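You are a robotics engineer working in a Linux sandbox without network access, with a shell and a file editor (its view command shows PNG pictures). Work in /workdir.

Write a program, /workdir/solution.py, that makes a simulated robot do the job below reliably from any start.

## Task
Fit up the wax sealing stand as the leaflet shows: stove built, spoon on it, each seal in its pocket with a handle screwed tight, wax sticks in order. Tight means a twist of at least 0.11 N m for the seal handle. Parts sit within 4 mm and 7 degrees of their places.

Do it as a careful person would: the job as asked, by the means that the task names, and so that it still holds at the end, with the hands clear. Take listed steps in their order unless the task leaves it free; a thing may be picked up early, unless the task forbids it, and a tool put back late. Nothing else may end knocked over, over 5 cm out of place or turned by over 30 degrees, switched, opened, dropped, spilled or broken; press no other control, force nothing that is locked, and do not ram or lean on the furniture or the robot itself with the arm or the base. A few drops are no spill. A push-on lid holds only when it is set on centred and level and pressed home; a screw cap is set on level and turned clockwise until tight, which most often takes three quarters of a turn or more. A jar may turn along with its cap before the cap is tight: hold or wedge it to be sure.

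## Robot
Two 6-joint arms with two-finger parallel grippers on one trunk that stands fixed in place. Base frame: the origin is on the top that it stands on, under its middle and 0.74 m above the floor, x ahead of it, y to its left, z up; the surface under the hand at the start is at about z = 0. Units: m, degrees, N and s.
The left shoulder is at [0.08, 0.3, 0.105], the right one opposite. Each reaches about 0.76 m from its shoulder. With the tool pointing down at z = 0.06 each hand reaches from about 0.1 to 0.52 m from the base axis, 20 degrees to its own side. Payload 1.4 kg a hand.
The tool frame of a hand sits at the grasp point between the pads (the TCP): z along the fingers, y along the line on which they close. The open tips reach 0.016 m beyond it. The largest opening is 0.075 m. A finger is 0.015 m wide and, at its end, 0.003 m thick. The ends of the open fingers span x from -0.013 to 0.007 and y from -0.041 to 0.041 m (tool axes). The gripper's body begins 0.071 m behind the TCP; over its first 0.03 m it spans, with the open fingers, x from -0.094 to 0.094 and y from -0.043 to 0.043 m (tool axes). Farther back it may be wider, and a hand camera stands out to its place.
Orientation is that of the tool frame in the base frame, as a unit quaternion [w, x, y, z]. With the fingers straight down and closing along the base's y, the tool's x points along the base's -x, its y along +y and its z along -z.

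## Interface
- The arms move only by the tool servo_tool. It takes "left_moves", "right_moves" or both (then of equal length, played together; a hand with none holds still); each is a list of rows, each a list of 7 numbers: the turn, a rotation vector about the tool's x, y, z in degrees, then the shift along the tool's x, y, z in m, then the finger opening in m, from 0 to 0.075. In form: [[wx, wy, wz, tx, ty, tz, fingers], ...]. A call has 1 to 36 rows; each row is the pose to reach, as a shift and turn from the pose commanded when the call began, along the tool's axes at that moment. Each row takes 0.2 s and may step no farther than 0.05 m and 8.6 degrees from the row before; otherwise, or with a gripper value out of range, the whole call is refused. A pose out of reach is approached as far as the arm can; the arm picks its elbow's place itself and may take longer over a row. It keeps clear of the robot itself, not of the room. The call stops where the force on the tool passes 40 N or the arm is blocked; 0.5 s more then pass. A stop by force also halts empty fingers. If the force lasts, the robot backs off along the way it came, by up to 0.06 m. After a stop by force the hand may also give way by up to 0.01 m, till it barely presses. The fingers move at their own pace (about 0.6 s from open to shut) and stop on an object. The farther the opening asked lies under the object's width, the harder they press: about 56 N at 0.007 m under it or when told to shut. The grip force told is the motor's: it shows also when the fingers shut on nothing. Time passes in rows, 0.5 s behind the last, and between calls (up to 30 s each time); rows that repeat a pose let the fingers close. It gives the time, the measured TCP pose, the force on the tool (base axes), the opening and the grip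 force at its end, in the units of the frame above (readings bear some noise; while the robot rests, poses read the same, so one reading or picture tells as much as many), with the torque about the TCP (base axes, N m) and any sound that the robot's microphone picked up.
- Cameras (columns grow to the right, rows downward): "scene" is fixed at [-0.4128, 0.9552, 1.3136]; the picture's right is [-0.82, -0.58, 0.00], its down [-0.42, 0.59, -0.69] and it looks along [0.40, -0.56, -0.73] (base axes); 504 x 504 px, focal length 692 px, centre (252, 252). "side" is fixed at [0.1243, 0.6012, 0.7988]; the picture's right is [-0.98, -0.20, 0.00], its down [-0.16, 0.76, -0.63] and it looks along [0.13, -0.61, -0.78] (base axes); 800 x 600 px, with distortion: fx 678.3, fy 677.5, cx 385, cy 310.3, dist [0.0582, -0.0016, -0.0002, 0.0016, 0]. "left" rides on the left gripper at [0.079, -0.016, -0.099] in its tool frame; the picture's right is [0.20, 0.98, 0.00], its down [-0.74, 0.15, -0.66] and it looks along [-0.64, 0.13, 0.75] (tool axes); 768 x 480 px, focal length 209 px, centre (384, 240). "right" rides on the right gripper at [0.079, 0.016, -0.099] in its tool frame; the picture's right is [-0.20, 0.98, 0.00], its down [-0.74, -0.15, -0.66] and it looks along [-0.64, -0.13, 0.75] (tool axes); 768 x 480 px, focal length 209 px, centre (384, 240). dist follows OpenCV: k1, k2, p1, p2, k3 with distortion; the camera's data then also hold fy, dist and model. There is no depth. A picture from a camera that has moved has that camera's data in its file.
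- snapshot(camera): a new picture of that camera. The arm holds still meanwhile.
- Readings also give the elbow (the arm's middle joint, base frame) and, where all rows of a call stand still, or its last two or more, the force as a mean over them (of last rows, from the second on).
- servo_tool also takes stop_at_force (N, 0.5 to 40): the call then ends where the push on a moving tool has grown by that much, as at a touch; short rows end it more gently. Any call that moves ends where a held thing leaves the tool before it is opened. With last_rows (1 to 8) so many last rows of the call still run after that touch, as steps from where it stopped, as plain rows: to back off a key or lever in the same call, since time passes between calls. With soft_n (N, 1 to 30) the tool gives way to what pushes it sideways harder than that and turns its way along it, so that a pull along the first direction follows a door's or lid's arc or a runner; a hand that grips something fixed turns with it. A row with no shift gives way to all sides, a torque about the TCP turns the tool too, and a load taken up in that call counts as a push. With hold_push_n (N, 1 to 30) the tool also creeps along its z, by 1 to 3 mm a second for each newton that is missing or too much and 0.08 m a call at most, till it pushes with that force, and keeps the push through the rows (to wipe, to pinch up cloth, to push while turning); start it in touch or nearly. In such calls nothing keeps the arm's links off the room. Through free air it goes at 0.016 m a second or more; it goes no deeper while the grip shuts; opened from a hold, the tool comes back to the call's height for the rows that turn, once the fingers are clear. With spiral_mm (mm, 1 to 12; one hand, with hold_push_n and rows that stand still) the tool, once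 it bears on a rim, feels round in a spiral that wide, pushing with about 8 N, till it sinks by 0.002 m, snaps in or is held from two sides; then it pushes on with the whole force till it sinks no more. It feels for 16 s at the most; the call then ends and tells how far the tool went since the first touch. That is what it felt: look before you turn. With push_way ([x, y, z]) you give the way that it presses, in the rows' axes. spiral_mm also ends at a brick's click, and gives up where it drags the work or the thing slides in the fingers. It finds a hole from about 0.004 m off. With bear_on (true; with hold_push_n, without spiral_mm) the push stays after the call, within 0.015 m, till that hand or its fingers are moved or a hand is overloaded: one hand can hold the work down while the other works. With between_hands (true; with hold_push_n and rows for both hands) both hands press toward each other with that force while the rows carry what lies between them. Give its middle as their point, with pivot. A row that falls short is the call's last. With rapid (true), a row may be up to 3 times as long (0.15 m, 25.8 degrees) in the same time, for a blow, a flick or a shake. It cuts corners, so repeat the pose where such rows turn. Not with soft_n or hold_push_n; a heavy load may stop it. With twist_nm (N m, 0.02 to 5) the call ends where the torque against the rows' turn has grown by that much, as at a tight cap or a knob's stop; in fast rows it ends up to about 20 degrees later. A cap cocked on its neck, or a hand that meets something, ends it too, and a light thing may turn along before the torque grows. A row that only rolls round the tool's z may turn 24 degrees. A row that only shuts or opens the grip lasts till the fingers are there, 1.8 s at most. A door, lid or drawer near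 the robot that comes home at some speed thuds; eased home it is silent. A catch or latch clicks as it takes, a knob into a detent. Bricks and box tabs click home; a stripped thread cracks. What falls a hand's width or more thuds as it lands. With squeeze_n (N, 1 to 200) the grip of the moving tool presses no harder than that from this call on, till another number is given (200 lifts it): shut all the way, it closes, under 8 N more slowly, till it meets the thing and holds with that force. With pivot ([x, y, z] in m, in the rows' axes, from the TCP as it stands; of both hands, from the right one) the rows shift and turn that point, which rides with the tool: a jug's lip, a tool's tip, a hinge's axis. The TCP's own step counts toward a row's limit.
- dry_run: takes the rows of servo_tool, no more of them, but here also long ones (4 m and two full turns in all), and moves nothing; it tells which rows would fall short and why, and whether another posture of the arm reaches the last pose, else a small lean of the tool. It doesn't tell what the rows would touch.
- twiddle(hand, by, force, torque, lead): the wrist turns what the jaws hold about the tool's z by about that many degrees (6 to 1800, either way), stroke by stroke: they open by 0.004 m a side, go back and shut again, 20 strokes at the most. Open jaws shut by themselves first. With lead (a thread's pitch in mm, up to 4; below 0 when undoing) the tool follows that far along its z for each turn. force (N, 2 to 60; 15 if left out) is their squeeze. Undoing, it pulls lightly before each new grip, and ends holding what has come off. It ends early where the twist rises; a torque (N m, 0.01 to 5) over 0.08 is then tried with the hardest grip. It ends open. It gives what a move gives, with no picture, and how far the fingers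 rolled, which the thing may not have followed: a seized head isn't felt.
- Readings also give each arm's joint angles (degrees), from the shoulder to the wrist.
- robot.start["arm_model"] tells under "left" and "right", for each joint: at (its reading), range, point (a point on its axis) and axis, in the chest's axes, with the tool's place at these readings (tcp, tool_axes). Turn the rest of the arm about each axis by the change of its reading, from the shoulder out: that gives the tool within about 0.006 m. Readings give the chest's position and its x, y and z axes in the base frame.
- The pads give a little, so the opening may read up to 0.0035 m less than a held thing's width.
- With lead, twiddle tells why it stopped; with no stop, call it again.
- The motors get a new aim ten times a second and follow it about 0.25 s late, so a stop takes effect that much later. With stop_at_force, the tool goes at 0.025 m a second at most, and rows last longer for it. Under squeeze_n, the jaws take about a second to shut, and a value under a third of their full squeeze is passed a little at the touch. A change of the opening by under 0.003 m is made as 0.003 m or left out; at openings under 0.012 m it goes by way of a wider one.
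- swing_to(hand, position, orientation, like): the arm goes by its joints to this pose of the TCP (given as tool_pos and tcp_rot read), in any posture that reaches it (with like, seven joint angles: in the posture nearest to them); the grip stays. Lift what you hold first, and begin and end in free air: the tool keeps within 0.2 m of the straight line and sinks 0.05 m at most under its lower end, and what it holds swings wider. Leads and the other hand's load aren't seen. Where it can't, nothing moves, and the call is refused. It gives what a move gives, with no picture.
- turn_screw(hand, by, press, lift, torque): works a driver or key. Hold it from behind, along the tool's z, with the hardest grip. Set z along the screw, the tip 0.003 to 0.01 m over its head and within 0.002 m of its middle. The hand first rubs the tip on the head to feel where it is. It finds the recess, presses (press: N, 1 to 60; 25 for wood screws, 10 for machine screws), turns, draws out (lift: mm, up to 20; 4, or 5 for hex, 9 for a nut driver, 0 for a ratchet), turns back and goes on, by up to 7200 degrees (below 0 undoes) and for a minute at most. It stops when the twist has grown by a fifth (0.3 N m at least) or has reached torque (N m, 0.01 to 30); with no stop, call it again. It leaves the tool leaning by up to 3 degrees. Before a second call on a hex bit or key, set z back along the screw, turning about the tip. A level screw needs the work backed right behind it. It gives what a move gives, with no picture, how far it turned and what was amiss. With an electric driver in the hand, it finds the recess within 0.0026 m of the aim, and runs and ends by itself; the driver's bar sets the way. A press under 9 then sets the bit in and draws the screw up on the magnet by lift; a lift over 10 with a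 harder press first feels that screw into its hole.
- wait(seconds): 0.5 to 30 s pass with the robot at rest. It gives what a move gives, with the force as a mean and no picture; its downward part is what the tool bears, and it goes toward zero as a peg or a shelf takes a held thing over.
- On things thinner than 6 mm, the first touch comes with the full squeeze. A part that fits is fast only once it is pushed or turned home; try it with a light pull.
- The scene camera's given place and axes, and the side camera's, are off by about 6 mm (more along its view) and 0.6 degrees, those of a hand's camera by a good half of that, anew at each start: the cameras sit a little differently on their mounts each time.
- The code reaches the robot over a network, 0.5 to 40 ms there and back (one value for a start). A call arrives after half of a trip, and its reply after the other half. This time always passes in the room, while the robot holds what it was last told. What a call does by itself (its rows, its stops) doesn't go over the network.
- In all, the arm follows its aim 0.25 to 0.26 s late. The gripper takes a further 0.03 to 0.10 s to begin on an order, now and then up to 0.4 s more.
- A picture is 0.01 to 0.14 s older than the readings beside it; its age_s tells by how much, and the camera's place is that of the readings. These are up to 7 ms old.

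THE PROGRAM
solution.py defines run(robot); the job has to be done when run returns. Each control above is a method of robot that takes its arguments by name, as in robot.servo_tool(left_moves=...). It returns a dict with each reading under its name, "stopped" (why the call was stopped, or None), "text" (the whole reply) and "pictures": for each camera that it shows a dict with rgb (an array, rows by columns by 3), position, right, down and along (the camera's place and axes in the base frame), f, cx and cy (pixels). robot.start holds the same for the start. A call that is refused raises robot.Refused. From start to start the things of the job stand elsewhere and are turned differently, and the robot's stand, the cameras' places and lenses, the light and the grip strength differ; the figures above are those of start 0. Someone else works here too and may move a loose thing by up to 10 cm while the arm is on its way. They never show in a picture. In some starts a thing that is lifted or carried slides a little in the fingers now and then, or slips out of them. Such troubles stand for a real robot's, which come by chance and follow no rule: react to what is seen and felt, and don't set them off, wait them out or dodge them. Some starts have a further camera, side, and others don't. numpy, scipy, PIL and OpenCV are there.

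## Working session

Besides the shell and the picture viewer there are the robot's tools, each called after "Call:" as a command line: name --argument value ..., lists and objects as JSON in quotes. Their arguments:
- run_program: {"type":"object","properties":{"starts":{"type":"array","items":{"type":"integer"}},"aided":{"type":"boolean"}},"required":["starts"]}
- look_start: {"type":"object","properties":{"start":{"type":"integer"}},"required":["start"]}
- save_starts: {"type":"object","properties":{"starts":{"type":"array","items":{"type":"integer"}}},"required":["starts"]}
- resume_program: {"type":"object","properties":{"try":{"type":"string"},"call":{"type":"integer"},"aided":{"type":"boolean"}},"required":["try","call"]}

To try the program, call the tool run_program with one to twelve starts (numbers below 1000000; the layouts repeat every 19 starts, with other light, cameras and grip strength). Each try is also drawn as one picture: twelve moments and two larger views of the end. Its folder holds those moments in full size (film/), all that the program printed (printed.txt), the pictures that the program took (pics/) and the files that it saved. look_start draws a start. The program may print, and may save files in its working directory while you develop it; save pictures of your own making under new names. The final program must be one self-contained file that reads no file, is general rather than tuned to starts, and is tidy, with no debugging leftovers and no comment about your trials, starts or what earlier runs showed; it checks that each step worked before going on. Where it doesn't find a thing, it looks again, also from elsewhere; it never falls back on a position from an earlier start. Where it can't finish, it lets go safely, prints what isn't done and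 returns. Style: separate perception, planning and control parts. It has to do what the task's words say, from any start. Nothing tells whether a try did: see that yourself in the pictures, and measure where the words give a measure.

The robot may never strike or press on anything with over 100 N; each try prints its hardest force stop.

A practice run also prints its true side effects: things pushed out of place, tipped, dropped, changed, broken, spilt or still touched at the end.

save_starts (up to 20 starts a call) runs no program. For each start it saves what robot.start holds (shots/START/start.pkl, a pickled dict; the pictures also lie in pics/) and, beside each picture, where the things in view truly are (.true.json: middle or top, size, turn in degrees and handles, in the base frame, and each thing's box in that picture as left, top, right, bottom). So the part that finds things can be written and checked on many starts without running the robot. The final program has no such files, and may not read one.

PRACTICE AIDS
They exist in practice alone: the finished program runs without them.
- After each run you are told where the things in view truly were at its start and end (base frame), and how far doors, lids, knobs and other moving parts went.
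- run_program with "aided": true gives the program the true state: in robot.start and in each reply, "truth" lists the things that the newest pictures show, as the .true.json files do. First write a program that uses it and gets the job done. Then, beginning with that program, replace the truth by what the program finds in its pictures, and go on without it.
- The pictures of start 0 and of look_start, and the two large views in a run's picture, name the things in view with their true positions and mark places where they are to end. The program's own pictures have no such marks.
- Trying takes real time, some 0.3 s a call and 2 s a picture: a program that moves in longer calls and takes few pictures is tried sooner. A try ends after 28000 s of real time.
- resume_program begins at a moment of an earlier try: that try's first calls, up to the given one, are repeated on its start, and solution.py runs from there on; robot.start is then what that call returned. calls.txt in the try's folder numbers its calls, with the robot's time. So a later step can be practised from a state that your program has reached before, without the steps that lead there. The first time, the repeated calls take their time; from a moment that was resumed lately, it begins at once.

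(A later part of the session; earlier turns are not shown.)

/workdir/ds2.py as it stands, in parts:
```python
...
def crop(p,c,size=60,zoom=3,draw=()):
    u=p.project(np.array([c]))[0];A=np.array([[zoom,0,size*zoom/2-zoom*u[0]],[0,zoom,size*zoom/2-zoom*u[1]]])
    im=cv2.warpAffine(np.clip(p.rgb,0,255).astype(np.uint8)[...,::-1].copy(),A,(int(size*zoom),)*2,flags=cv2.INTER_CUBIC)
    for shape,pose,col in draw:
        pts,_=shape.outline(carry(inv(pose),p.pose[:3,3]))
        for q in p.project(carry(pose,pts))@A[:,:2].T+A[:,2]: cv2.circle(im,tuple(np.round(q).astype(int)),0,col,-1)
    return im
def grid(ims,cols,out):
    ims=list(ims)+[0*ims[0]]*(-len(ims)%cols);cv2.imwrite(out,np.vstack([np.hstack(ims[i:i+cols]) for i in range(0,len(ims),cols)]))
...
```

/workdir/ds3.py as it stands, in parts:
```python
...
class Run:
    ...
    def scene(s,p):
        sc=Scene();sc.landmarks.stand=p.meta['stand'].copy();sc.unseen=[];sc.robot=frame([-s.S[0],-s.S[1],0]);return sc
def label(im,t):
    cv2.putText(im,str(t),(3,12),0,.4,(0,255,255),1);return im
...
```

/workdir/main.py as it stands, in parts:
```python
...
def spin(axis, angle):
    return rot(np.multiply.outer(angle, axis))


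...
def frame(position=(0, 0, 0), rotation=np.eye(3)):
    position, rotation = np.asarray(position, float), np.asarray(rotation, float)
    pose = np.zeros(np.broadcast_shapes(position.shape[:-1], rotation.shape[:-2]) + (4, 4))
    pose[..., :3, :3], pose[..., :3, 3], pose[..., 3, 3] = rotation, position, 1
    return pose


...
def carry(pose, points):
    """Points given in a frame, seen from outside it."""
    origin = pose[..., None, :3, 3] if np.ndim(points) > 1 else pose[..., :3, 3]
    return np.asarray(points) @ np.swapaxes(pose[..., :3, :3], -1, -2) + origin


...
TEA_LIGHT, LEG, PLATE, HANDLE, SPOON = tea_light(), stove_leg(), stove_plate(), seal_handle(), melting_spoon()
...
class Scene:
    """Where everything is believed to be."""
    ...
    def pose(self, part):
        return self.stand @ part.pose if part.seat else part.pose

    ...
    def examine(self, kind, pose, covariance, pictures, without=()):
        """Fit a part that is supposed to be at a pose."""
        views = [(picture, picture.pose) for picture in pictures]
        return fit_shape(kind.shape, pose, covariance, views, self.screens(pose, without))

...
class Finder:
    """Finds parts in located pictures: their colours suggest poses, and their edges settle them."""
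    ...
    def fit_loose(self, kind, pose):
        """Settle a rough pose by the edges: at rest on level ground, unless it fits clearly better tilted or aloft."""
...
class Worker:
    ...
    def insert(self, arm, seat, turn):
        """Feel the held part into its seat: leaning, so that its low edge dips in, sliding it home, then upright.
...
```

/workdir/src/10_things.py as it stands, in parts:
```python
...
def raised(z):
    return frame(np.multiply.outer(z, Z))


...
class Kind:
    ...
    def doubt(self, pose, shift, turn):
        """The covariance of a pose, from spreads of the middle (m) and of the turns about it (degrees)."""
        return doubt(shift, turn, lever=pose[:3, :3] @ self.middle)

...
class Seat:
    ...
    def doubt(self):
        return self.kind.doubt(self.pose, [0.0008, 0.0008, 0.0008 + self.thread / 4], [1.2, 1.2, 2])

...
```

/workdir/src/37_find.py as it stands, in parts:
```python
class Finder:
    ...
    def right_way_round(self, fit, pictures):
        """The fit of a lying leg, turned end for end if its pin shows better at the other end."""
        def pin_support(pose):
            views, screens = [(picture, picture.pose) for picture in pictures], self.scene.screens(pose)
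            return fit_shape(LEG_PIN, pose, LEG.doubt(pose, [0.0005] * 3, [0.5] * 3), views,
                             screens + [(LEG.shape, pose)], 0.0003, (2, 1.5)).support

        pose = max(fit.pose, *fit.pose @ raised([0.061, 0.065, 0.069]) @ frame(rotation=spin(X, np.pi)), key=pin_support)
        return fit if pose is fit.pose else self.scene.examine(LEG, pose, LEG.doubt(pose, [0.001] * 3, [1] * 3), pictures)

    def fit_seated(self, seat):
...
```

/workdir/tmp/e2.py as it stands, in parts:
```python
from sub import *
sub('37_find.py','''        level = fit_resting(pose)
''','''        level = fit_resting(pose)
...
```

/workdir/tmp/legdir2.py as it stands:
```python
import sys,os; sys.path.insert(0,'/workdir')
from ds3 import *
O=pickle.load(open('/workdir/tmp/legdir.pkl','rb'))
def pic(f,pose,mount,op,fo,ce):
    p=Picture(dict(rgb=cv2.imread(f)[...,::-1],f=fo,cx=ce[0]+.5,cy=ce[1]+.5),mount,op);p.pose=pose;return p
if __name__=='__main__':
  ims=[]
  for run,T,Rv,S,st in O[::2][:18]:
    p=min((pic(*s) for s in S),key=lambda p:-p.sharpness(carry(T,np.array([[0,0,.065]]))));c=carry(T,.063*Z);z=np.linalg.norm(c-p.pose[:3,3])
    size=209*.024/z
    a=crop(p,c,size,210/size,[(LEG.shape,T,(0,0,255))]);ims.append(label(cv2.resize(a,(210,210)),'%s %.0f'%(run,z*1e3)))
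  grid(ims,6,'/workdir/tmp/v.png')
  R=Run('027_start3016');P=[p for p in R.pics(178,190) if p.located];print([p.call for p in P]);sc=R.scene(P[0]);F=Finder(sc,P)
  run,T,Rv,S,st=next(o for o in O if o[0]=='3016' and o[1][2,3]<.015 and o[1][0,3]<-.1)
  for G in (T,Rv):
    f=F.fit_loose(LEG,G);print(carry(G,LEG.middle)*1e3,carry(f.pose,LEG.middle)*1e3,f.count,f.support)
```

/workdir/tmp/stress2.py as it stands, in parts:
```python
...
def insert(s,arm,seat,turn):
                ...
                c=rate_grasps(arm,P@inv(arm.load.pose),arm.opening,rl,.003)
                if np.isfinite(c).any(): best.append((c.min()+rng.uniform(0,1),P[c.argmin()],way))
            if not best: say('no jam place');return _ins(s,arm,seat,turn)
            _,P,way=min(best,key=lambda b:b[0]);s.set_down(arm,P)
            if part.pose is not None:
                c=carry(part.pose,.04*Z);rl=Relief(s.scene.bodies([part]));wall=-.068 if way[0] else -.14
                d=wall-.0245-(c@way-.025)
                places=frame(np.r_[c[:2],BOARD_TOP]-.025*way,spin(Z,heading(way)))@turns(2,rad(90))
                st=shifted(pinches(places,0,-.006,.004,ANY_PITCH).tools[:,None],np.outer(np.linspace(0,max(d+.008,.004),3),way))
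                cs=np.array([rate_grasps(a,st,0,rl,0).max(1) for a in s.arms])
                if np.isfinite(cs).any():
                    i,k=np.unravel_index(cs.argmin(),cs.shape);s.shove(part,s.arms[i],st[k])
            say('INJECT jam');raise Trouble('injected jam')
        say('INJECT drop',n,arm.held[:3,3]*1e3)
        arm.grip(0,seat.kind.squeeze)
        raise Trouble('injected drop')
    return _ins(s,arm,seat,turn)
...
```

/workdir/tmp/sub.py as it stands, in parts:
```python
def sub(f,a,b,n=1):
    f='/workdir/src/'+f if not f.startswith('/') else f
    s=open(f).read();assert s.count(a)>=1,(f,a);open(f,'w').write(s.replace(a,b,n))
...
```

```bash
cd /workdir && cat > tmp/legdir5.py <<'E'
import sys,os; sys.path.insert(0,'/workdir'); sys.path.insert(0,'/workdir/tmp')
from legdir2 import *
import main
main.log=lambda *a:0
rng=np.random.default_rng(0);ims=[]
for run,T,Rv,S,st in O:
    c=(carry(T,LEG.middle)*1e3).round()
    if tuple(c[:2]) not in [(-141,301),(-178,226),(-85,205),(-6,209),(-202,282)]: continue
    P=[pic(*s) for s in S];sc=Scene();sc.landmarks.stand=st;F=Finder.__new__(Finder);F.scene,F.pictures,F.draws=sc,P,rng
    f=F.fit_loose(LEG,T@frame(.069*Z,spin(X,np.pi)) if c[0]!=-202 else T)
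    for p in P[:2]:
        m=carry(f.pose,LEG.middle);z=np.linalg.norm(m-p.pose[:3,3]);size=209*.1/z
        ims.append(cv2.resize(crop(p,m,size,240/size,[]),(240,240)))
        ims.append(label(cv2.resize(crop(p,m,size,240/size,[(LEG.shape,f.pose,(0,0,255))]),(240,240)),'%s %s %.2f'%(run,c[:2],f.support)))
grid(ims,4,'/workdir/tmp/v.png')
E
./py tmp/legdir5.py
```

```text
(no output)
```

View /workdir/tmp/v.png

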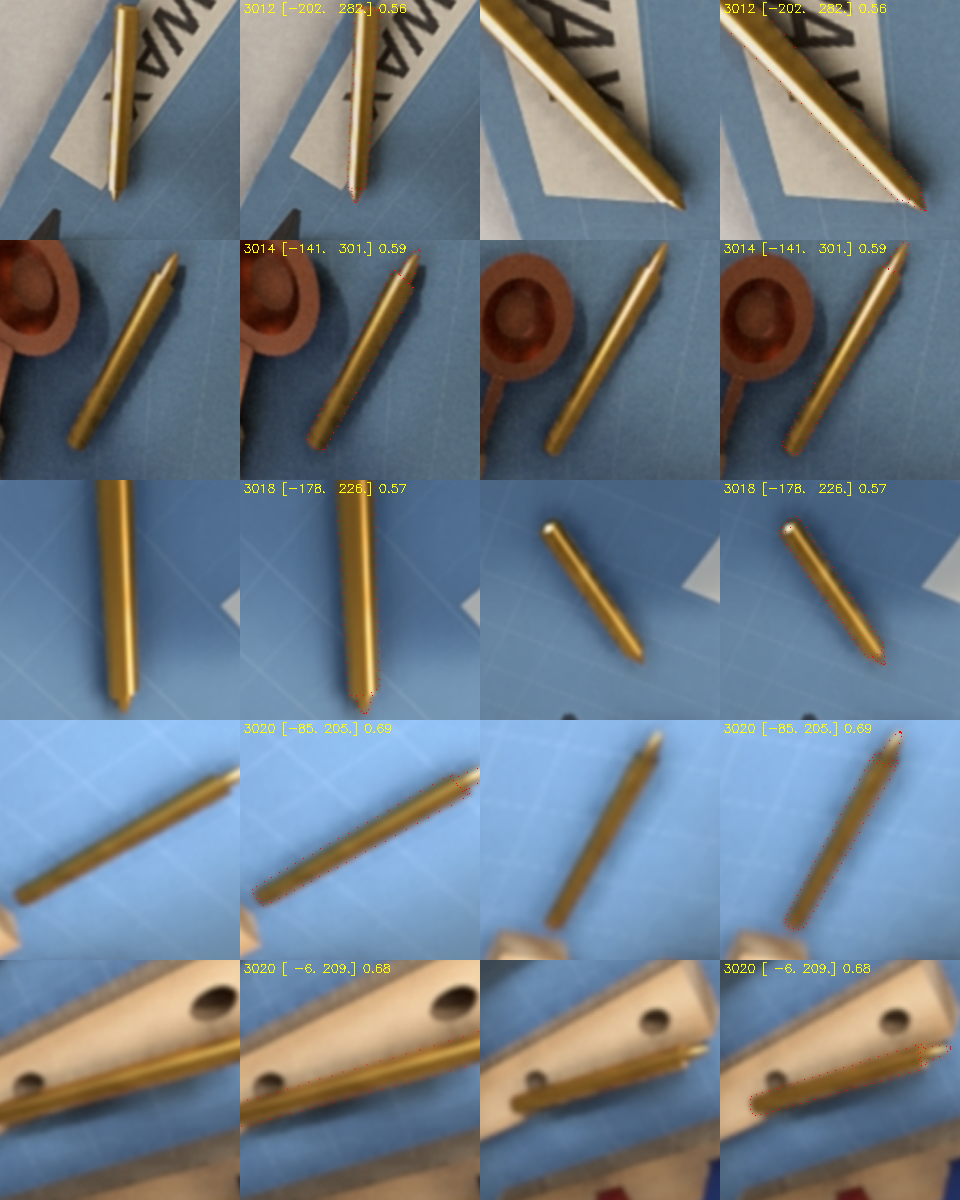

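```bash
cd /workdir && cat > tmp/e.py <<'E'
from sub import *
sub('37_find.py','''        pose = max(fit.pose, *fit.pose @ raised([0.061, 0.065, 0.069]) @ frame(rotation=spin(X, np.pi)), key=pin_support)
        return fit if pose is fit.pose else self.scene.examine(LEG, pose, LEG.doubt(pose, [0.001] * 3, [1] * 3), pictures)
''','''        reverses = fit.pose @ raised([0.061, 0.065, 0.069]) @ frame(rotation=spin(X, np.pi))
        pose = max(fit.pose, *reverses, key=pin_support)
        if pose is fit.pose:
            return fit
        return self.scene.examine(LEG, pose, LEG.doubt(pose, [0.001] * 3, [1] * 3), pictures)
''')
E
cd tmp && ../py e.py && cd .. && ./build.sh && sed -i 's/pinches(places,0,-.006,.004,ANY_PITCH)/pinches(places,0,-.004,.006,ANY_PITCH)/' tmp/stress2.py && cat xp.py | head -60; sed -n 150,200p src/45_plan.py; cp tmp/stress2.py solution.py
```

```text
"""helpers for experiments"""
import sys,time,pickle,traceback
from main import *
from dev import Logged
np.set_printoptions(suppress=True,precision=1,linewidth=200)
LOG=[]
def say(*a):
    with open('my.txt','a') as f: print(*a,file=f)
def fmt(g): return f'{g[:3]*1e3} {deg(g[3:])}'
def view(a,x,y,z,roll=0,pitch=0):
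    return tool_pose([x,y,z],heading(np.array([x,y])-a.calibration.state[:2])+rad(roll),rad(pitch))
def anchor(a):
    sg=1 if a.side=='left' else -1
    a.line(view(a,-0.05,sg*0.29,0.17,0,5),view(a,-0.06,sg*0.13,0.17,sg*10,5),step=.03)
    assert a.find_stand()
    for v in [(-.04,sg*.04,.15,sg*40,20),(-.1,sg*.08,.14,-sg*20,5),(-.02,sg*.1,.14,sg*10,25)]:
        try: a.line(view(a,*v),step=.03,turn=rad(6));a.look()
        except Trouble: say('unreachable',v)
def settle(a,T,tol=.001,n=4):
    for k in range(n):
        a.line(T);a.look();e=gap(a.tool,T);say('   settle',fmt(e))
        if np.linalg.norm(e[:3])<tol: break
def stand_of(robot):
    return next((np.array(t['centre'])*[1,1,0] for n,k,r in robot.log for t in r.get('truth',[]) if t['name']=='sealing stand'),np.zeros(3))
def truth(robot,name,near=None):
    S=stand_of(robot)
    for n,k,r in robot.log[::-1]:
        c=[t for t in r.get('truth',[]) if t['name']==name]
        if c:
            t=min(c,key=lambda t:np.linalg.norm((t['centre']-S)[:2]-near[:2])) if near is not None else c[0]
            return '(%.0f %.0f %.0f y%.0f t%.0f)'%(*(np.array(t['centre'])-S)*1e3,t['yaw'],t['tilt'])
def wrapped(go):
    def run(robot):
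        robot=Logged(robot);with_truth(robot)
        try: go(robot)
        except Exception: say(traceback.format_exc())
        finally: robot.save();pickle.dump(PICS,open('pics.pkl','wb'))
    return run
def ramp(a,b,n):
    g=gap(b[0],a[0]);return [(nudged(a[0],g*k/n),a[1]+(b[1]-a[1])*k/n) for k in range(0,n+1)]

def true_parts(robot,scene):
    """seed the scene from the truth"""
    T={}
    for n,k,r in robot.log:
        for t in r.get('truth',[]): T[(t['name'],)+tuple(np.round(np.array(t['centre'][:2])/.01))]=t
    S=np.array([t['centre'] for t in T.values() if t['name']=='sealing stand'][0])*[1,1,0]
    
    K={'tea light':TEA_LIGHT,'stove plate':PLATE,'seal handle':HANDLE,'melting spoon':SPOON,'stove leg':LEG,'sealing wax stick':STICKS['red'],**{k.name:k for k in SEALS.values()}}
    for t in T.values():
        if t['name'] not in K: continue
        k=K[t['name']];c=np.array(t['centre'])-S;R=spin(Z,rad(t['yaw']+{'hexagon seal':30,'oval seal':90,'melting spoon':180}.get(t['name'],0)))@spin(Y,rad(t['tilt']))
        if any(p.pose is not None and p.kind.name[-5:]==k.name[-5:] and np.linalg.norm(carry(p.pose,k.middle)-c)<.01 for p in scene.parts): continue
        k=STICKS[['blue','red','green'][int(round((c[0]+.03)/.045))]] if 'stick' in t['name'] else k
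        P=frame(c-R@k.middle,R);next(p for p in scene.parts if p.kind is k and p.pose is None).pose=P
def reyaw(scene,part,pics):
    k=part.kind;c=carry(part.pose,k.middle);best=None
    for a in rad(np.arange(0,360,10)):
        P=turned(part.pose,Z*a,c)
        f=fit_shape(k.shape,P,doubt([.002]*3,[3,3,6],lever=P[:3,:3]@k.middle),[(p,p.pose) for p in pics],reaches=(4,2))
        costs = rate_grasps(arm, places @ grasp, arm.opening, relief) + 3 * distances
        if np.isfinite(costs).any():
            return places[costs.argmin()]
    raise Trouble(f'there is no place to put the {kind.name} down')


def plan_staging(arms, kind, pose, targets, relief):
    """A move to a free spot on the board from which the part can go to a target, or else to such a spot;
    None if there is none."""
    for rest in kind.rests:
        spots = free_places(kind, rest, relief)
        onward, upward = np.full(len(spots), np.inf), kind.grasps[(rest @ kind.grasps.tools)[:, 2, 2] < -0.5]
        for arm in arms:
            setting = rate_grasps(arm, targets[:, None] @ upward.tools, upward.widths, relief).min(0)
            grasps, setting = upward[np.isfinite(setting)], setting[np.isfinite(setting)]
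            taking = rate_grasps(arm, spots[:, None] @ grasps.tools, grasps.widths, relief)
            onward = np.minimum(onward, (taking + setting + grasps.costs).min(1, initial=np.inf))
        places = spots[np.argsort(onward)[:np.isfinite(onward).sum()], None] @ kind.symmetry
        for count in (20, 100, 500) if len(places) else ():
            if plan := plan_move(arms, kind, pose, places[:count].reshape(-1, 4, 4), relief):
                return plan
        targets = np.concatenate([targets, *places[:500:10]])
    return None


def plan_shove(arms, kind, pose, relief):
    """The arm and the tool poses with which the shut fingers push a hemmed-in part to where it can be gripped;
    None if there are none, or if it is not hemmed in."""
    def gripping(place):
        return min(rate_grasps(arm, place @ kind.grasps.tools, kind.grasps.widths, relief).min() for arm in arms)

    if np.isfinite(gripping(pose)):
        return None
    points, plans = carry(pose, kind.shape.points), [(np.inf, None)]
    core = points + 0.25 * (points.mean(0) - points) + 0.002 * Z
    for turn, length in itertools.product(turns(24), (0.04, 0.08, 0.13)):
        way = turn[:3, 0]
        shifts, end = np.outer(np.linspace(0, length + 0.025, 10), way), shifted(pose, length * way)
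        if relief.clearance(core + shifts[:, None]).min() < 0 or not over(BOARD, carry(end, kind.middle)):
            continue
        rear = points[points @ way < (points @ way).min() + 0.004].mean(0)
        places = frame(np.r_[rear[:2], points[:, 2].min()]) @ turn @ frame([(-0.012, y, 0) for y in (0, -0.004, 0.004)])
        strokes = shifted(pinches(places[:, None] @ turns(4)[1:], 0, -0.0025, 0.004, ANY_PITCH).tools[:, None], shifts)
        for arm in arms:
            costs = rate_grasps(arm, strokes, 0, relief, 0).max(1)
            if np.isfinite(costs).any():
                plans.append((costs.min() + gripping(end) + 10 * length, (arm, strokes[costs.argmin()])))
    return min(plans, key=itemgetter(0))[1]


def plan_lead(arm, seat, target, relief):
```

Call:
run_program --starts '[3013,3015,3017,3019,3016,3022,3024,3026]' --aided true

```text
start 3013: the program ran to its end; ended at 951 s after 488 calls; force stops 0; side effects: none; picture: runs/028_start3013/film.png
truly, at the start (base frame, m): tea light middle [0.289, 0.201, 0.016], turned -69.0 degrees; stove leg middle [0.377, 0.19, 0.044], turned -90.0 degrees; stove leg middle [0.422, 0.19, 0.044], turned -90.0 degrees; stove leg middle [0.467, 0.19, 0.044], turned -90.0 degrees; stove plate middle [0.257, -0.31, 0.013], turned 133.0 degrees; melting spoon middle [0.17, 0.091, 0.011], turned 135.0 degrees; square seal middle [0.407, -0.21, 0.023], turned -90.0 degrees; hexagon seal middle [0.455, -0.199, 0.023], turned 61.0 degrees; oval seal middle [0.315, -0.221, 0.023], turned 165.0 degrees; sealing wax stick middle [0.422, 0.255, 0.054], turned -90.0 degrees; sealing wax stick middle [0.467, 0.255, 0.054], turned -90.0 degrees; sealing wax stick middle [0.377, 0.255, 0.054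], turned -90.0 degrees; seal handle middle [0.37, -0.363, 0.02], turned 10.0 degrees; seal handle middle [0.466, -0.373, 0.02], turned 34.0 degrees; seal handle middle [0.509, -0.325, 0.018], turned -74.0 degrees; sealing stand middle [0.407, -0.01, 0.051], turned -90.0 degrees
truly, at the end (base frame, m): tea light middle [0.289, 0.201, 0.016], turned -69.0 degrees; stove leg middle [0.377, 0.19, 0.044], turned -90.0 degrees; stove leg middle [0.422, 0.19, 0.044], turned -90.0 degrees; stove leg middle [0.467, 0.19, 0.044], turned -90.0 degrees; stove plate middle [0.256, -0.31, 0.013], turned 132.0 degrees; melting spoon middle [0.17, 0.091, 0.011], turned 134.0 degrees; square seal middle [0.443, -0.05, 0.045], turned -90.0 degrees; hexagon seal middle [0.442, -0.116, 0.045], turned 90.0 degrees; oval seal middle [0.374, -0.083, 0.045], turned -90.0 degrees; sealing wax stick middle [0.422, 0.255, 0.054], turned -90.0 degrees; sealing wax stick middle [0.467, 0.255, 0.054], turned -90.0 degrees; sealing wax stick middle [0.377, 0.255, 0.054], turned -90.0 degrees; seal handle middle [0.374, -0.083, 0.09], turned 165.0 degrees; seal handle middle [0.442, -0.116, 0.09], turned -125.0 degrees; seal handle middle [0.443, -0.05, 0.09], turned -127.0 degrees; sealing stand middle [0.407, -0.01, 0.051], turned -90.0 degrees
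The stand is fitted up.

start 3015: the program ran to its end; ended at 924 s after 442 calls; force stops 0; side effects: none; picture: runs/028_start3015/film.png
truly, at the start (base frame, m): tea light middle [0.161, 0.051, 0.016], turned 42.0 degrees; stove leg middle [0.327, 0.14, 0.044], turned -90.0 degrees; stove leg middle [0.372, 0.14, 0.044], turned -90.0 degrees; stove leg middle [0.417, 0.14, 0.044], turned -90.0 degrees; stove plate middle [0.235, -0.193, 0.013], turned -126.0 degrees; melting spoon middle [0.209, -0.028, 0.016], turned 167.0 degrees; square seal middle [0.453, -0.151, 0.023], turned -14.0 degrees; hexagon seal middle [0.453, -0.215, 0.023], turned -77.0 degrees; oval seal middle [0.297, -0.26, 0.023], turned 0.0 degrees; sealing wax stick middle [0.372, 0.205, 0.054], turned -90.0 degrees; sealing wax stick middle [0.417, 0.205, 0.054], turned -90.0 degrees; sealing wax stick middle [0.327, 0.205, 0.054], turned -90.0 degrees; seal handle middle [0.463, -0.418, 0.018], turned -1.0 degrees; seal handle middle [0.344, -0.379, 0.02], turned 10.0 degrees; seal handle middle [0.391, -0.367, 0.02], turned -37.0 degrees; wax sealing stand leaflet middle [0.578, -0.111, 0.133], turned -90.0 degrees
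truly, at the end (base frame, m): tea light middle [0.161, 0.051, 0.016], turned 42.0 degrees; stove leg middle [0.327, 0.14, 0.044], turned -90.0 degrees; stove leg middle [0.372, 0.14, 0.044], turned -90.0 degrees; stove leg middle [0.417, 0.14, 0.044], turned -90.0 degrees; stove plate middle [0.235, -0.193, 0.013], turned -126.0 degrees; melting spoon middle [0.209, -0.028, 0.016], turned 167.0 degrees; square seal middle [0.394, -0.1, 0.045], turned 0.0 degrees; hexagon seal middle [0.394, -0.166, 0.045], turned -90.0 degrees; oval seal middle [0.325, -0.133, 0.045], turned 90.0 degrees; sealing wax stick middle [0.372, 0.205, 0.054], turned -90.0 degrees; sealing wax stick middle [0.417, 0.205, 0.054], turned -90.0 degrees; sealing wax stick middle [0.327, 0.205, 0.054], turned -90.0 degrees; seal handle middle [0.278, -0.122, 0.02], turned 0.0 degrees; seal handle middle [0.394, -0.1, 0.09], turned -177.0 degrees; seal handle middle [0.394, -0.166, 0.09], turned -66.0 degrees; sealing stand middle [0.357, -0.06, 0.051], turned -90.0 degrees
Not done: seal handle.

start 3017: the program ran to its end; ended at 961 s after 536 calls; force stops 0; side effects: none; picture: runs/028_start3017/film.png
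truly, at the start (base frame, m): tea light middle [0.207, 0.138, 0.016], turned -79.0 degrees; stove leg middle [0.377, 0.14, 0.044], turned -90.0 degrees; stove leg middle [0.422, 0.14, 0.044], turned -90.0 degrees; stove leg middle [0.467, 0.14, 0.044], turned -90.0 degrees; stove plate middle [0.261, -0.386, 0.013], turned -177.0 degrees; melting spoon middle [0.24, 0.002, 0.016], turned 161.0 degrees; square seal middle [0.312, -0.141, 0.023], turned -101.0 degrees; hexagon seal middle [0.467, -0.26, 0.023], turned -90.0 degrees; oval seal middle [0.294, -0.259, 0.023], turned -22.0 degrees; sealing wax stick middle [0.422, 0.205, 0.054], turned -90.0 degrees; sealing wax stick middle [0.467, 0.205, 0.054], turned -90.0 degrees; sealing wax stick middle [0.377, 0.205, 0.054], turned -90.0 degrees; seal handle middle [0.394, -0.31, 0.02], turned -113.0 degrees; seal handle middle [0.483, -0.397, 0.02], turned -43.0 degrees; seal handle middle [0.502, -0.325, 0.018], turned 15.0 degrees; sealing stand middle [0.407, -0.06, 0.051], turned -90.0 degrees
truly, at the end (base frame, m): tea light middle [0.207, 0.138, 0.016], turned -79.0 degrees; stove leg middle [0.377, 0.14, 0.044], turned -90.0 degrees; stove leg middle [0.467, 0.14, 0.044], turned -90.0 degrees; stove plate middle [0.261, -0.386, 0.013], turned -177.0 degrees; melting spoon middle [0.24, 0.002, 0.016], turned 161.0 degrees; square seal middle [0.442, -0.1, 0.045], turned -90.0 degrees; hexagon seal middle [0.442, -0.166, 0.045], turned -90.0 degrees; oval seal middle [0.374, -0.132, 0.045], turned -90.0 degrees; sealing wax stick middle [0.422, 0.205, 0.054], turned -90.0 degrees; sealing wax stick middle [0.467, 0.205, 0.054], turned -90.0 degrees; sealing wax stick middle [0.377, 0.205, 0.054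], turned -90.0 degrees; seal handle middle [0.442, -0.166, 0.09], turned -73.0 degrees; seal handle middle [0.374, -0.132, 0.09], turned 159.0 degrees; seal handle middle [0.442, -0.1, 0.09], turned -148.0 degrees; sealing stand middle [0.407, -0.06, 0.051], turned -90.0 degrees; blue work board middle [0.347, -0.06, 0.013], turned -90.0 degrees
The stand is fitted up.

start 3019: the program ran to its end; ended at 1923 s after 942 calls; force stops 0; side effects: none; picture: runs/028_start3019/film.png
truly, at the start (base frame, m): tea light middle [0.146, 0.167, 0.016], turned -29.0 degrees; stove leg middle [0.327, 0.19, 0.044], turned -90.0 degrees; stove leg middle [0.372, 0.19, 0.044], turned -90.0 degrees; stove leg middle [0.417, 0.19, 0.044], turned -90.0 degrees; stove plate middle [0.206, 0.029, 0.013], turned -35.0 degrees; melting spoon middle [0.233, 0.147, 0.016], turned 113.0 degrees; square seal middle [0.295, -0.185, 0.023], turned -61.0 degrees; hexagon seal middle [0.453, -0.215, 0.023], turned -90.0 degrees; oval seal middle [0.244, -0.147, 0.023], turned 129.0 degrees; sealing wax stick middle [0.372, 0.255, 0.054], turned -90.0 degrees; sealing wax stick middle [0.417, 0.255, 0.054], turned -90.0 degrees; sealing wax stick middle [0.327, 0.255, 0.054], turned -90.0 degrees; seal handle middle [0.256, -0.285, 0.02], turned -128.0 degrees; seal handle middle [0.428, -0.379, 0.02], turned -74.0 degrees; seal handle middle [0.346, -0.259, 0.02], turned 52.0 degrees; sealing stand middle [0.357, -0.01, 0.051], turned -90.0 degrees
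truly, at the end (base frame, m): tea light middle [0.146, 0.167, 0.016], turned -29.0 degrees; stove leg middle [0.327, 0.19, 0.044], turned -90.0 degrees; stove leg middle [0.372, 0.19, 0.044], turned -90.0 degrees; stove leg middle [0.417, 0.19, 0.044], turned -90.0 degrees; stove plate middle [0.206, 0.029, 0.013], turned -35.0 degrees; melting spoon middle [0.233, 0.147, 0.016], turned 113.0 degrees; square seal middle [0.395, -0.05, 0.045], turned -90.0 degrees; hexagon seal middle [0.395, -0.116, 0.045], turned -89.0 degrees; oval seal middle [0.327, -0.083, 0.045], turned 90.0 degrees; sealing wax stick middle [0.372, 0.255, 0.054], turned -90.0 degrees; sealing wax stick middle [0.417, 0.255, 0.054], turned -90.0 degrees; sealing wax stick middle [0.327, 0.255, 0.054], turned -90.0 degrees; seal handle middle [0.395, -0.116, 0.09], turned -68.0 degrees; seal handle middle [0.395, -0.05, 0.09], turned -172.0 degrees; seal handle middle [0.327, -0.083, 0.09], turned -32.0 degrees; wax sealing stand leaflet middle [0.577, -0.01, 0.133], turned -90.0 degrees
/workdir/main.py:1408: RuntimeWarning: invalid value encountered in sqrt
  shoulder, elbow = self.folded(min(out, np.sqrt(longest ** 2 - up ** 2)), up)

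start 3016: the program ran to its end; ended at 998 s after 554 calls; force stops 0; side effects: none; picture: runs/028_start3016/film.png
truly, at the start (base frame, m): tea light middle [0.176, 0.056, 0.014], turned 31.0 degrees; stove leg middle [0.377, 0.14, 0.044], turned -90.0 degrees; stove leg middle [0.422, 0.14, 0.044], turned -90.0 degrees; stove leg middle [0.467, 0.14, 0.044], turned -90.0 degrees; stove plate middle [0.245, -0.291, 0.013], turned -123.0 degrees; melting spoon middle [0.173, -0.123, 0.007], turned -94.0 degrees; square seal middle [0.325, -0.267, 0.023], turned -104.0 degrees; hexagon seal middle [0.298, -0.219, 0.023], turned -88.0 degrees; oval seal middle [0.481, -0.283, 0.023], turned 63.0 degrees; sealing wax stick middle [0.422, 0.205, 0.054], turned -90.0 degrees; sealing wax stick middle [0.467, 0.205, 0.054], turned -90.0 degrees; sealing wax stick middle [0.377, 0.205, 0.054], turned -90.0 degrees; seal handle middle [0.315, -0.363, 0.02], turned -158.0 degrees; seal handle middle [0.312, -0.421, 0.02], turned -79.0 degrees; seal handle middle [0.467, -0.391, 0.02], turned -63.0 degrees; sealing stand middle [0.407, -0.06, 0.051], turned -90.0 degrees
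truly, at the end (base frame, m): tea light middle [0.175, 0.056, 0.014], turned 31.0 degrees; stove leg middle [0.454, -0.007, 0.054], turned -111.0 degrees; stove leg middle [0.408, -0.008, 0.054], turned 46.0 degrees; stove leg middle [0.431, -0.047, 0.054], turned -114.0 degrees; stove plate middle [0.245, -0.29, 0.013], turned -123.0 degrees; melting spoon middle [0.173, -0.123, 0.007], turned -94.0 degrees; square seal middle [0.325, -0.267, 0.023], turned -104.0 degrees; hexagon seal middle [0.298, -0.219, 0.023], turned -88.0 degrees; oval seal middle [0.481, -0.283, 0.023], turned 63.0 degrees; sealing wax stick middle [0.361, 0.051, 0.064], turned 0.0 degrees; sealing wax stick middle [0.361, 0.01, 0.064], turned 1.0 degrees; sealing wax stick middle [0.362, -0.03, 0.064], turned -180.0 degrees; seal handle middle [0.319, -0.362, 0.02], turned -158.0 degrees; seal handle middle [0.312, -0.42, 0.02], turned -82.0 degrees; seal handle middle [0.468, -0.391, 0.02], turned -63.0 degrees; sealing stand middle [0.406, -0.061, 0.051], turned -90.0 degrees
The stand is fitted up.

start 3022: the program ran to its end; ended at 940 s after 535 calls; force stops 0; side effects: none; picture: runs/028_start3022/film.png
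truly, at the start (base frame, m): tea light middle [0.244, 0.298, 0.016], turned 16.0 degrees; stove leg middle [0.377, 0.24, 0.044], turned -90.0 degrees; stove leg middle [0.422, 0.24, 0.044], turned -90.0 degrees; stove leg middle [0.467, 0.24, 0.044], turned -90.0 degrees; stove plate middle [0.169, 0.055, 0.011], turned -57.0 degrees; melting spoon middle [0.286, 0.18, 0.016], turned 105.0 degrees; square seal middle [0.492, -0.175, 0.023], turned -112.0 degrees; hexagon seal middle [0.357, -0.14, 0.023], turned -150.0 degrees; oval seal middle [0.309, -0.152, 0.023], turned 70.0 degrees; sealing wax stick middle [0.422, 0.305, 0.054], turned -90.0 degrees; sealing wax stick middle [0.467, 0.305, 0.054], turned -90.0 degrees; sealing wax stick middle [0.377, 0.305, 0.054], turned -90.0 degrees; seal handle middle [0.398, -0.285, 0.021], turned -71.0 degrees; seal handle middle [0.366, -0.186, 0.021], turned 148.0 degrees; seal handle middle [0.324, -0.204, 0.021], turned -70.0 degrees; sealing stand middle [0.407, 0.04, 0.051], turned -90.0 degrees
truly, at the end (base frame, m): tea light middle [0.245, 0.296, 0.016], turned 16.0 degrees; stove leg middle [0.449, 0.096, 0.054], turned -114.0 degrees; stove leg middle [0.403, 0.094, 0.054], turned 79.0 degrees; stove leg middle [0.428, 0.055, 0.054], turned -108.0 degrees; stove plate middle [0.169, 0.055, 0.011], turned -57.0 degrees; melting spoon middle [0.286, 0.18, 0.016], turned 105.0 degrees; square seal middle [0.492, -0.175, 0.023], turned -112.0 degrees; hexagon seal middle [0.357, -0.14, 0.023], turned -150.0 degrees; oval seal middle [0.309, -0.152, 0.023], turned 70.0 degrees; sealing wax stick middle [0.356, 0.152, 0.064], turned -178.0 degrees; sealing wax stick middle [0.357, 0.112, 0.064], turned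 -89.0 degrees; sealing wax stick middle [0.358, 0.072, 0.064], turned -89.0 degrees; seal handle middle [0.402, -0.284, 0.02], turned 3.0 degrees; seal handle middle [0.368, -0.182, 0.02], turned 73.0 degrees; seal handle middle [0.326, -0.203, 0.02], turned -9.0 degrees; blue work board middle [0.347, 0.04, 0.013], turned -90.0 degrees
The stand is fitted up.

start 3024: the program ran to its end; ended at 693 s after 403 calls; force stops 0; side effects: none; picture: runs/028_start3024/film.png
truly, at the start (base frame, m): tea light middle [0.183, 0.124, 0.016], turned -130.0 degrees; stove leg middle [0.377, 0.14, 0.044], turned -90.0 degrees; stove leg middle [0.422, 0.14, 0.044], turned -90.0 degrees; stove leg middle [0.467, 0.14, 0.044], turned -90.0 degrees; stove plate middle [0.192, -0.142, 0.013], turned 26.0 degrees; melting spoon middle [0.26, -0.118, 0.016], turned 91.0 degrees; square seal middle [0.501, -0.282, 0.023], turned 92.0 degrees; hexagon seal middle [0.311, -0.078, 0.023], turned -174.0 degrees; oval seal middle [0.3, -0.208, 0.023], turned -24.0 degrees; sealing wax stick middle [0.422, 0.205, 0.054], turned -90.0 degrees; sealing wax stick middle [0.467, 0.205, 0.054], turned -90.0 degrees; sealing wax stick middle [0.377, 0.205, 0.054], turned -90.0 degrees; seal handle middle [0.422, -0.315, 0.021], turned 167.0 degrees; seal handle middle [0.407, -0.395, 0.021], turned 33.0 degrees; seal handle middle [0.341, -0.411, 0.02], turned -68.0 degrees; sealing stand middle [0.407, -0.06, 0.051], turned -90.0 degrees
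truly, at the end (base frame, m): tea light middle [0.183, 0.124, 0.016], turned -130.0 degrees; stove leg middle [0.409, -0.007, 0.054], turned 81.0 degrees; stove leg middle [0.455, -0.007, 0.054], turned -99.0 degrees; stove leg middle [0.432, -0.046, 0.054], turned -111.0 degrees; stove plate middle [0.192, -0.142, 0.013], turned 26.0 degrees; melting spoon middle [0.261, -0.118, 0.016], turned 91.0 degrees; square seal middle [0.501, -0.282, 0.023], turned 91.0 degrees; hexagon seal middle [0.311, -0.078, 0.023], turned -174.0 degrees; oval seal middle [0.3, -0.208, 0.023], turned -24.0 degrees; sealing wax stick middle [0.363, 0.052, 0.064], turned 0.0 degrees; sealing wax stick middle [0.363, 0.012, 0.064], turned -90.0 degrees; sealing wax stick middle [0.363, -0.028, 0.064], turned -180.0 degrees; seal handle middle [0.423, -0.31, 0.02], turned 93.0 degrees; seal handle middle [0.41, -0.398, 0.02], turned -42.0 degrees; seal handle middle [0.336, -0.413, 0.02], turned -144.0 degrees; sealing stand middle [0.407, -0.06, 0.051], turned -90.0 degrees
/workdir/main.py:1408: RuntimeWarning: invalid value encountered in sqrt
  shoulder, elbow = self.folded(min(out, np.sqrt(longest ** 2 - up ** 2)), up)
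The stand is fitted up.

start 3026: the program ran to its end; ended at 660 s after 404 calls; force stops 0; side effects: none; picture: runs/028_start3026/film.png
truly, at the start (base frame, m): tea light middle [0.21, 0.222, 0.016], turned 115.0 degrees; stove leg middle [0.377, 0.14, 0.044], turned -90.0 degrees; stove leg middle [0.422, 0.14, 0.044], turned -90.0 degrees; stove leg middle [0.467, 0.14, 0.044], turned -90.0 degrees; stove plate middle [0.19, -0.011, 0.013], turned 125.0 degrees; melting spoon middle [0.226, 0.116, 0.015], turned 1.0 degrees; square seal middle [0.414, -0.245, 0.023], turned 16.0 degrees; hexagon seal middle [0.494, -0.279, 0.023], turned 153.0 degrees; oval seal middle [0.297, -0.13, 0.023], turned 157.0 degrees; sealing wax stick middle [0.422, 0.205, 0.054], turned -90.0 degrees; sealing wax stick middle [0.467, 0.205, 0.054], turned -90.0 degrees; sealing wax stick middle [0.377, 0.205, 0.054], turned -90.0 degrees; seal handle middle [0.536, -0.306, 0.015], turned -137.0 degrees; seal handle middle [0.558, -0.355, 0.011], turned -145.0 degrees; seal handle middle [0.339, -0.421, 0.02], turned 72.0 degrees; sealing stand middle [0.407, -0.06, 0.051], turned -90.0 degrees
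truly, at the end (base frame, m): tea light middle [0.208, 0.222, 0.016], turned 117.0 degrees; stove leg middle [0.45, -0.003, 0.054], turned -100.0 degrees; stove leg middle [0.428, -0.043, 0.054], turned -107.0 degrees; stove leg middle [0.405, -0.003, 0.054], turned -109.0 degrees; stove plate middle [0.19, -0.011, 0.013], turned 125.0 degrees; melting spoon middle [0.226, 0.116, 0.015], turned 1.0 degrees; square seal middle [0.414, -0.245, 0.023], turned 17.0 degrees; hexagon seal middle [0.494, -0.279, 0.023], turned 153.0 degrees; oval seal middle [0.297, -0.13, 0.023], turned 157.0 degrees; sealing wax stick middle [0.358, 0.055, 0.064], turned -89.0 degrees; sealing wax stick middle [0.359, 0.014, 0.064], turned -89.0 degrees; sealing wax stick middle [0.359, -0.025, 0.064], turned -89.0 degrees; seal handle middle [0.536, -0.306, 0.015], turned -137.0 degrees; seal handle middle [0.558, -0.355, 0.011], turned -145.0 degrees; seal handle middle [0.339, -0.421, 0.02], turned 72.0 degrees; sealing stand middle [0.404, -0.057, 0.051], turned -89.0 degrees
The stand is fitted up.
```

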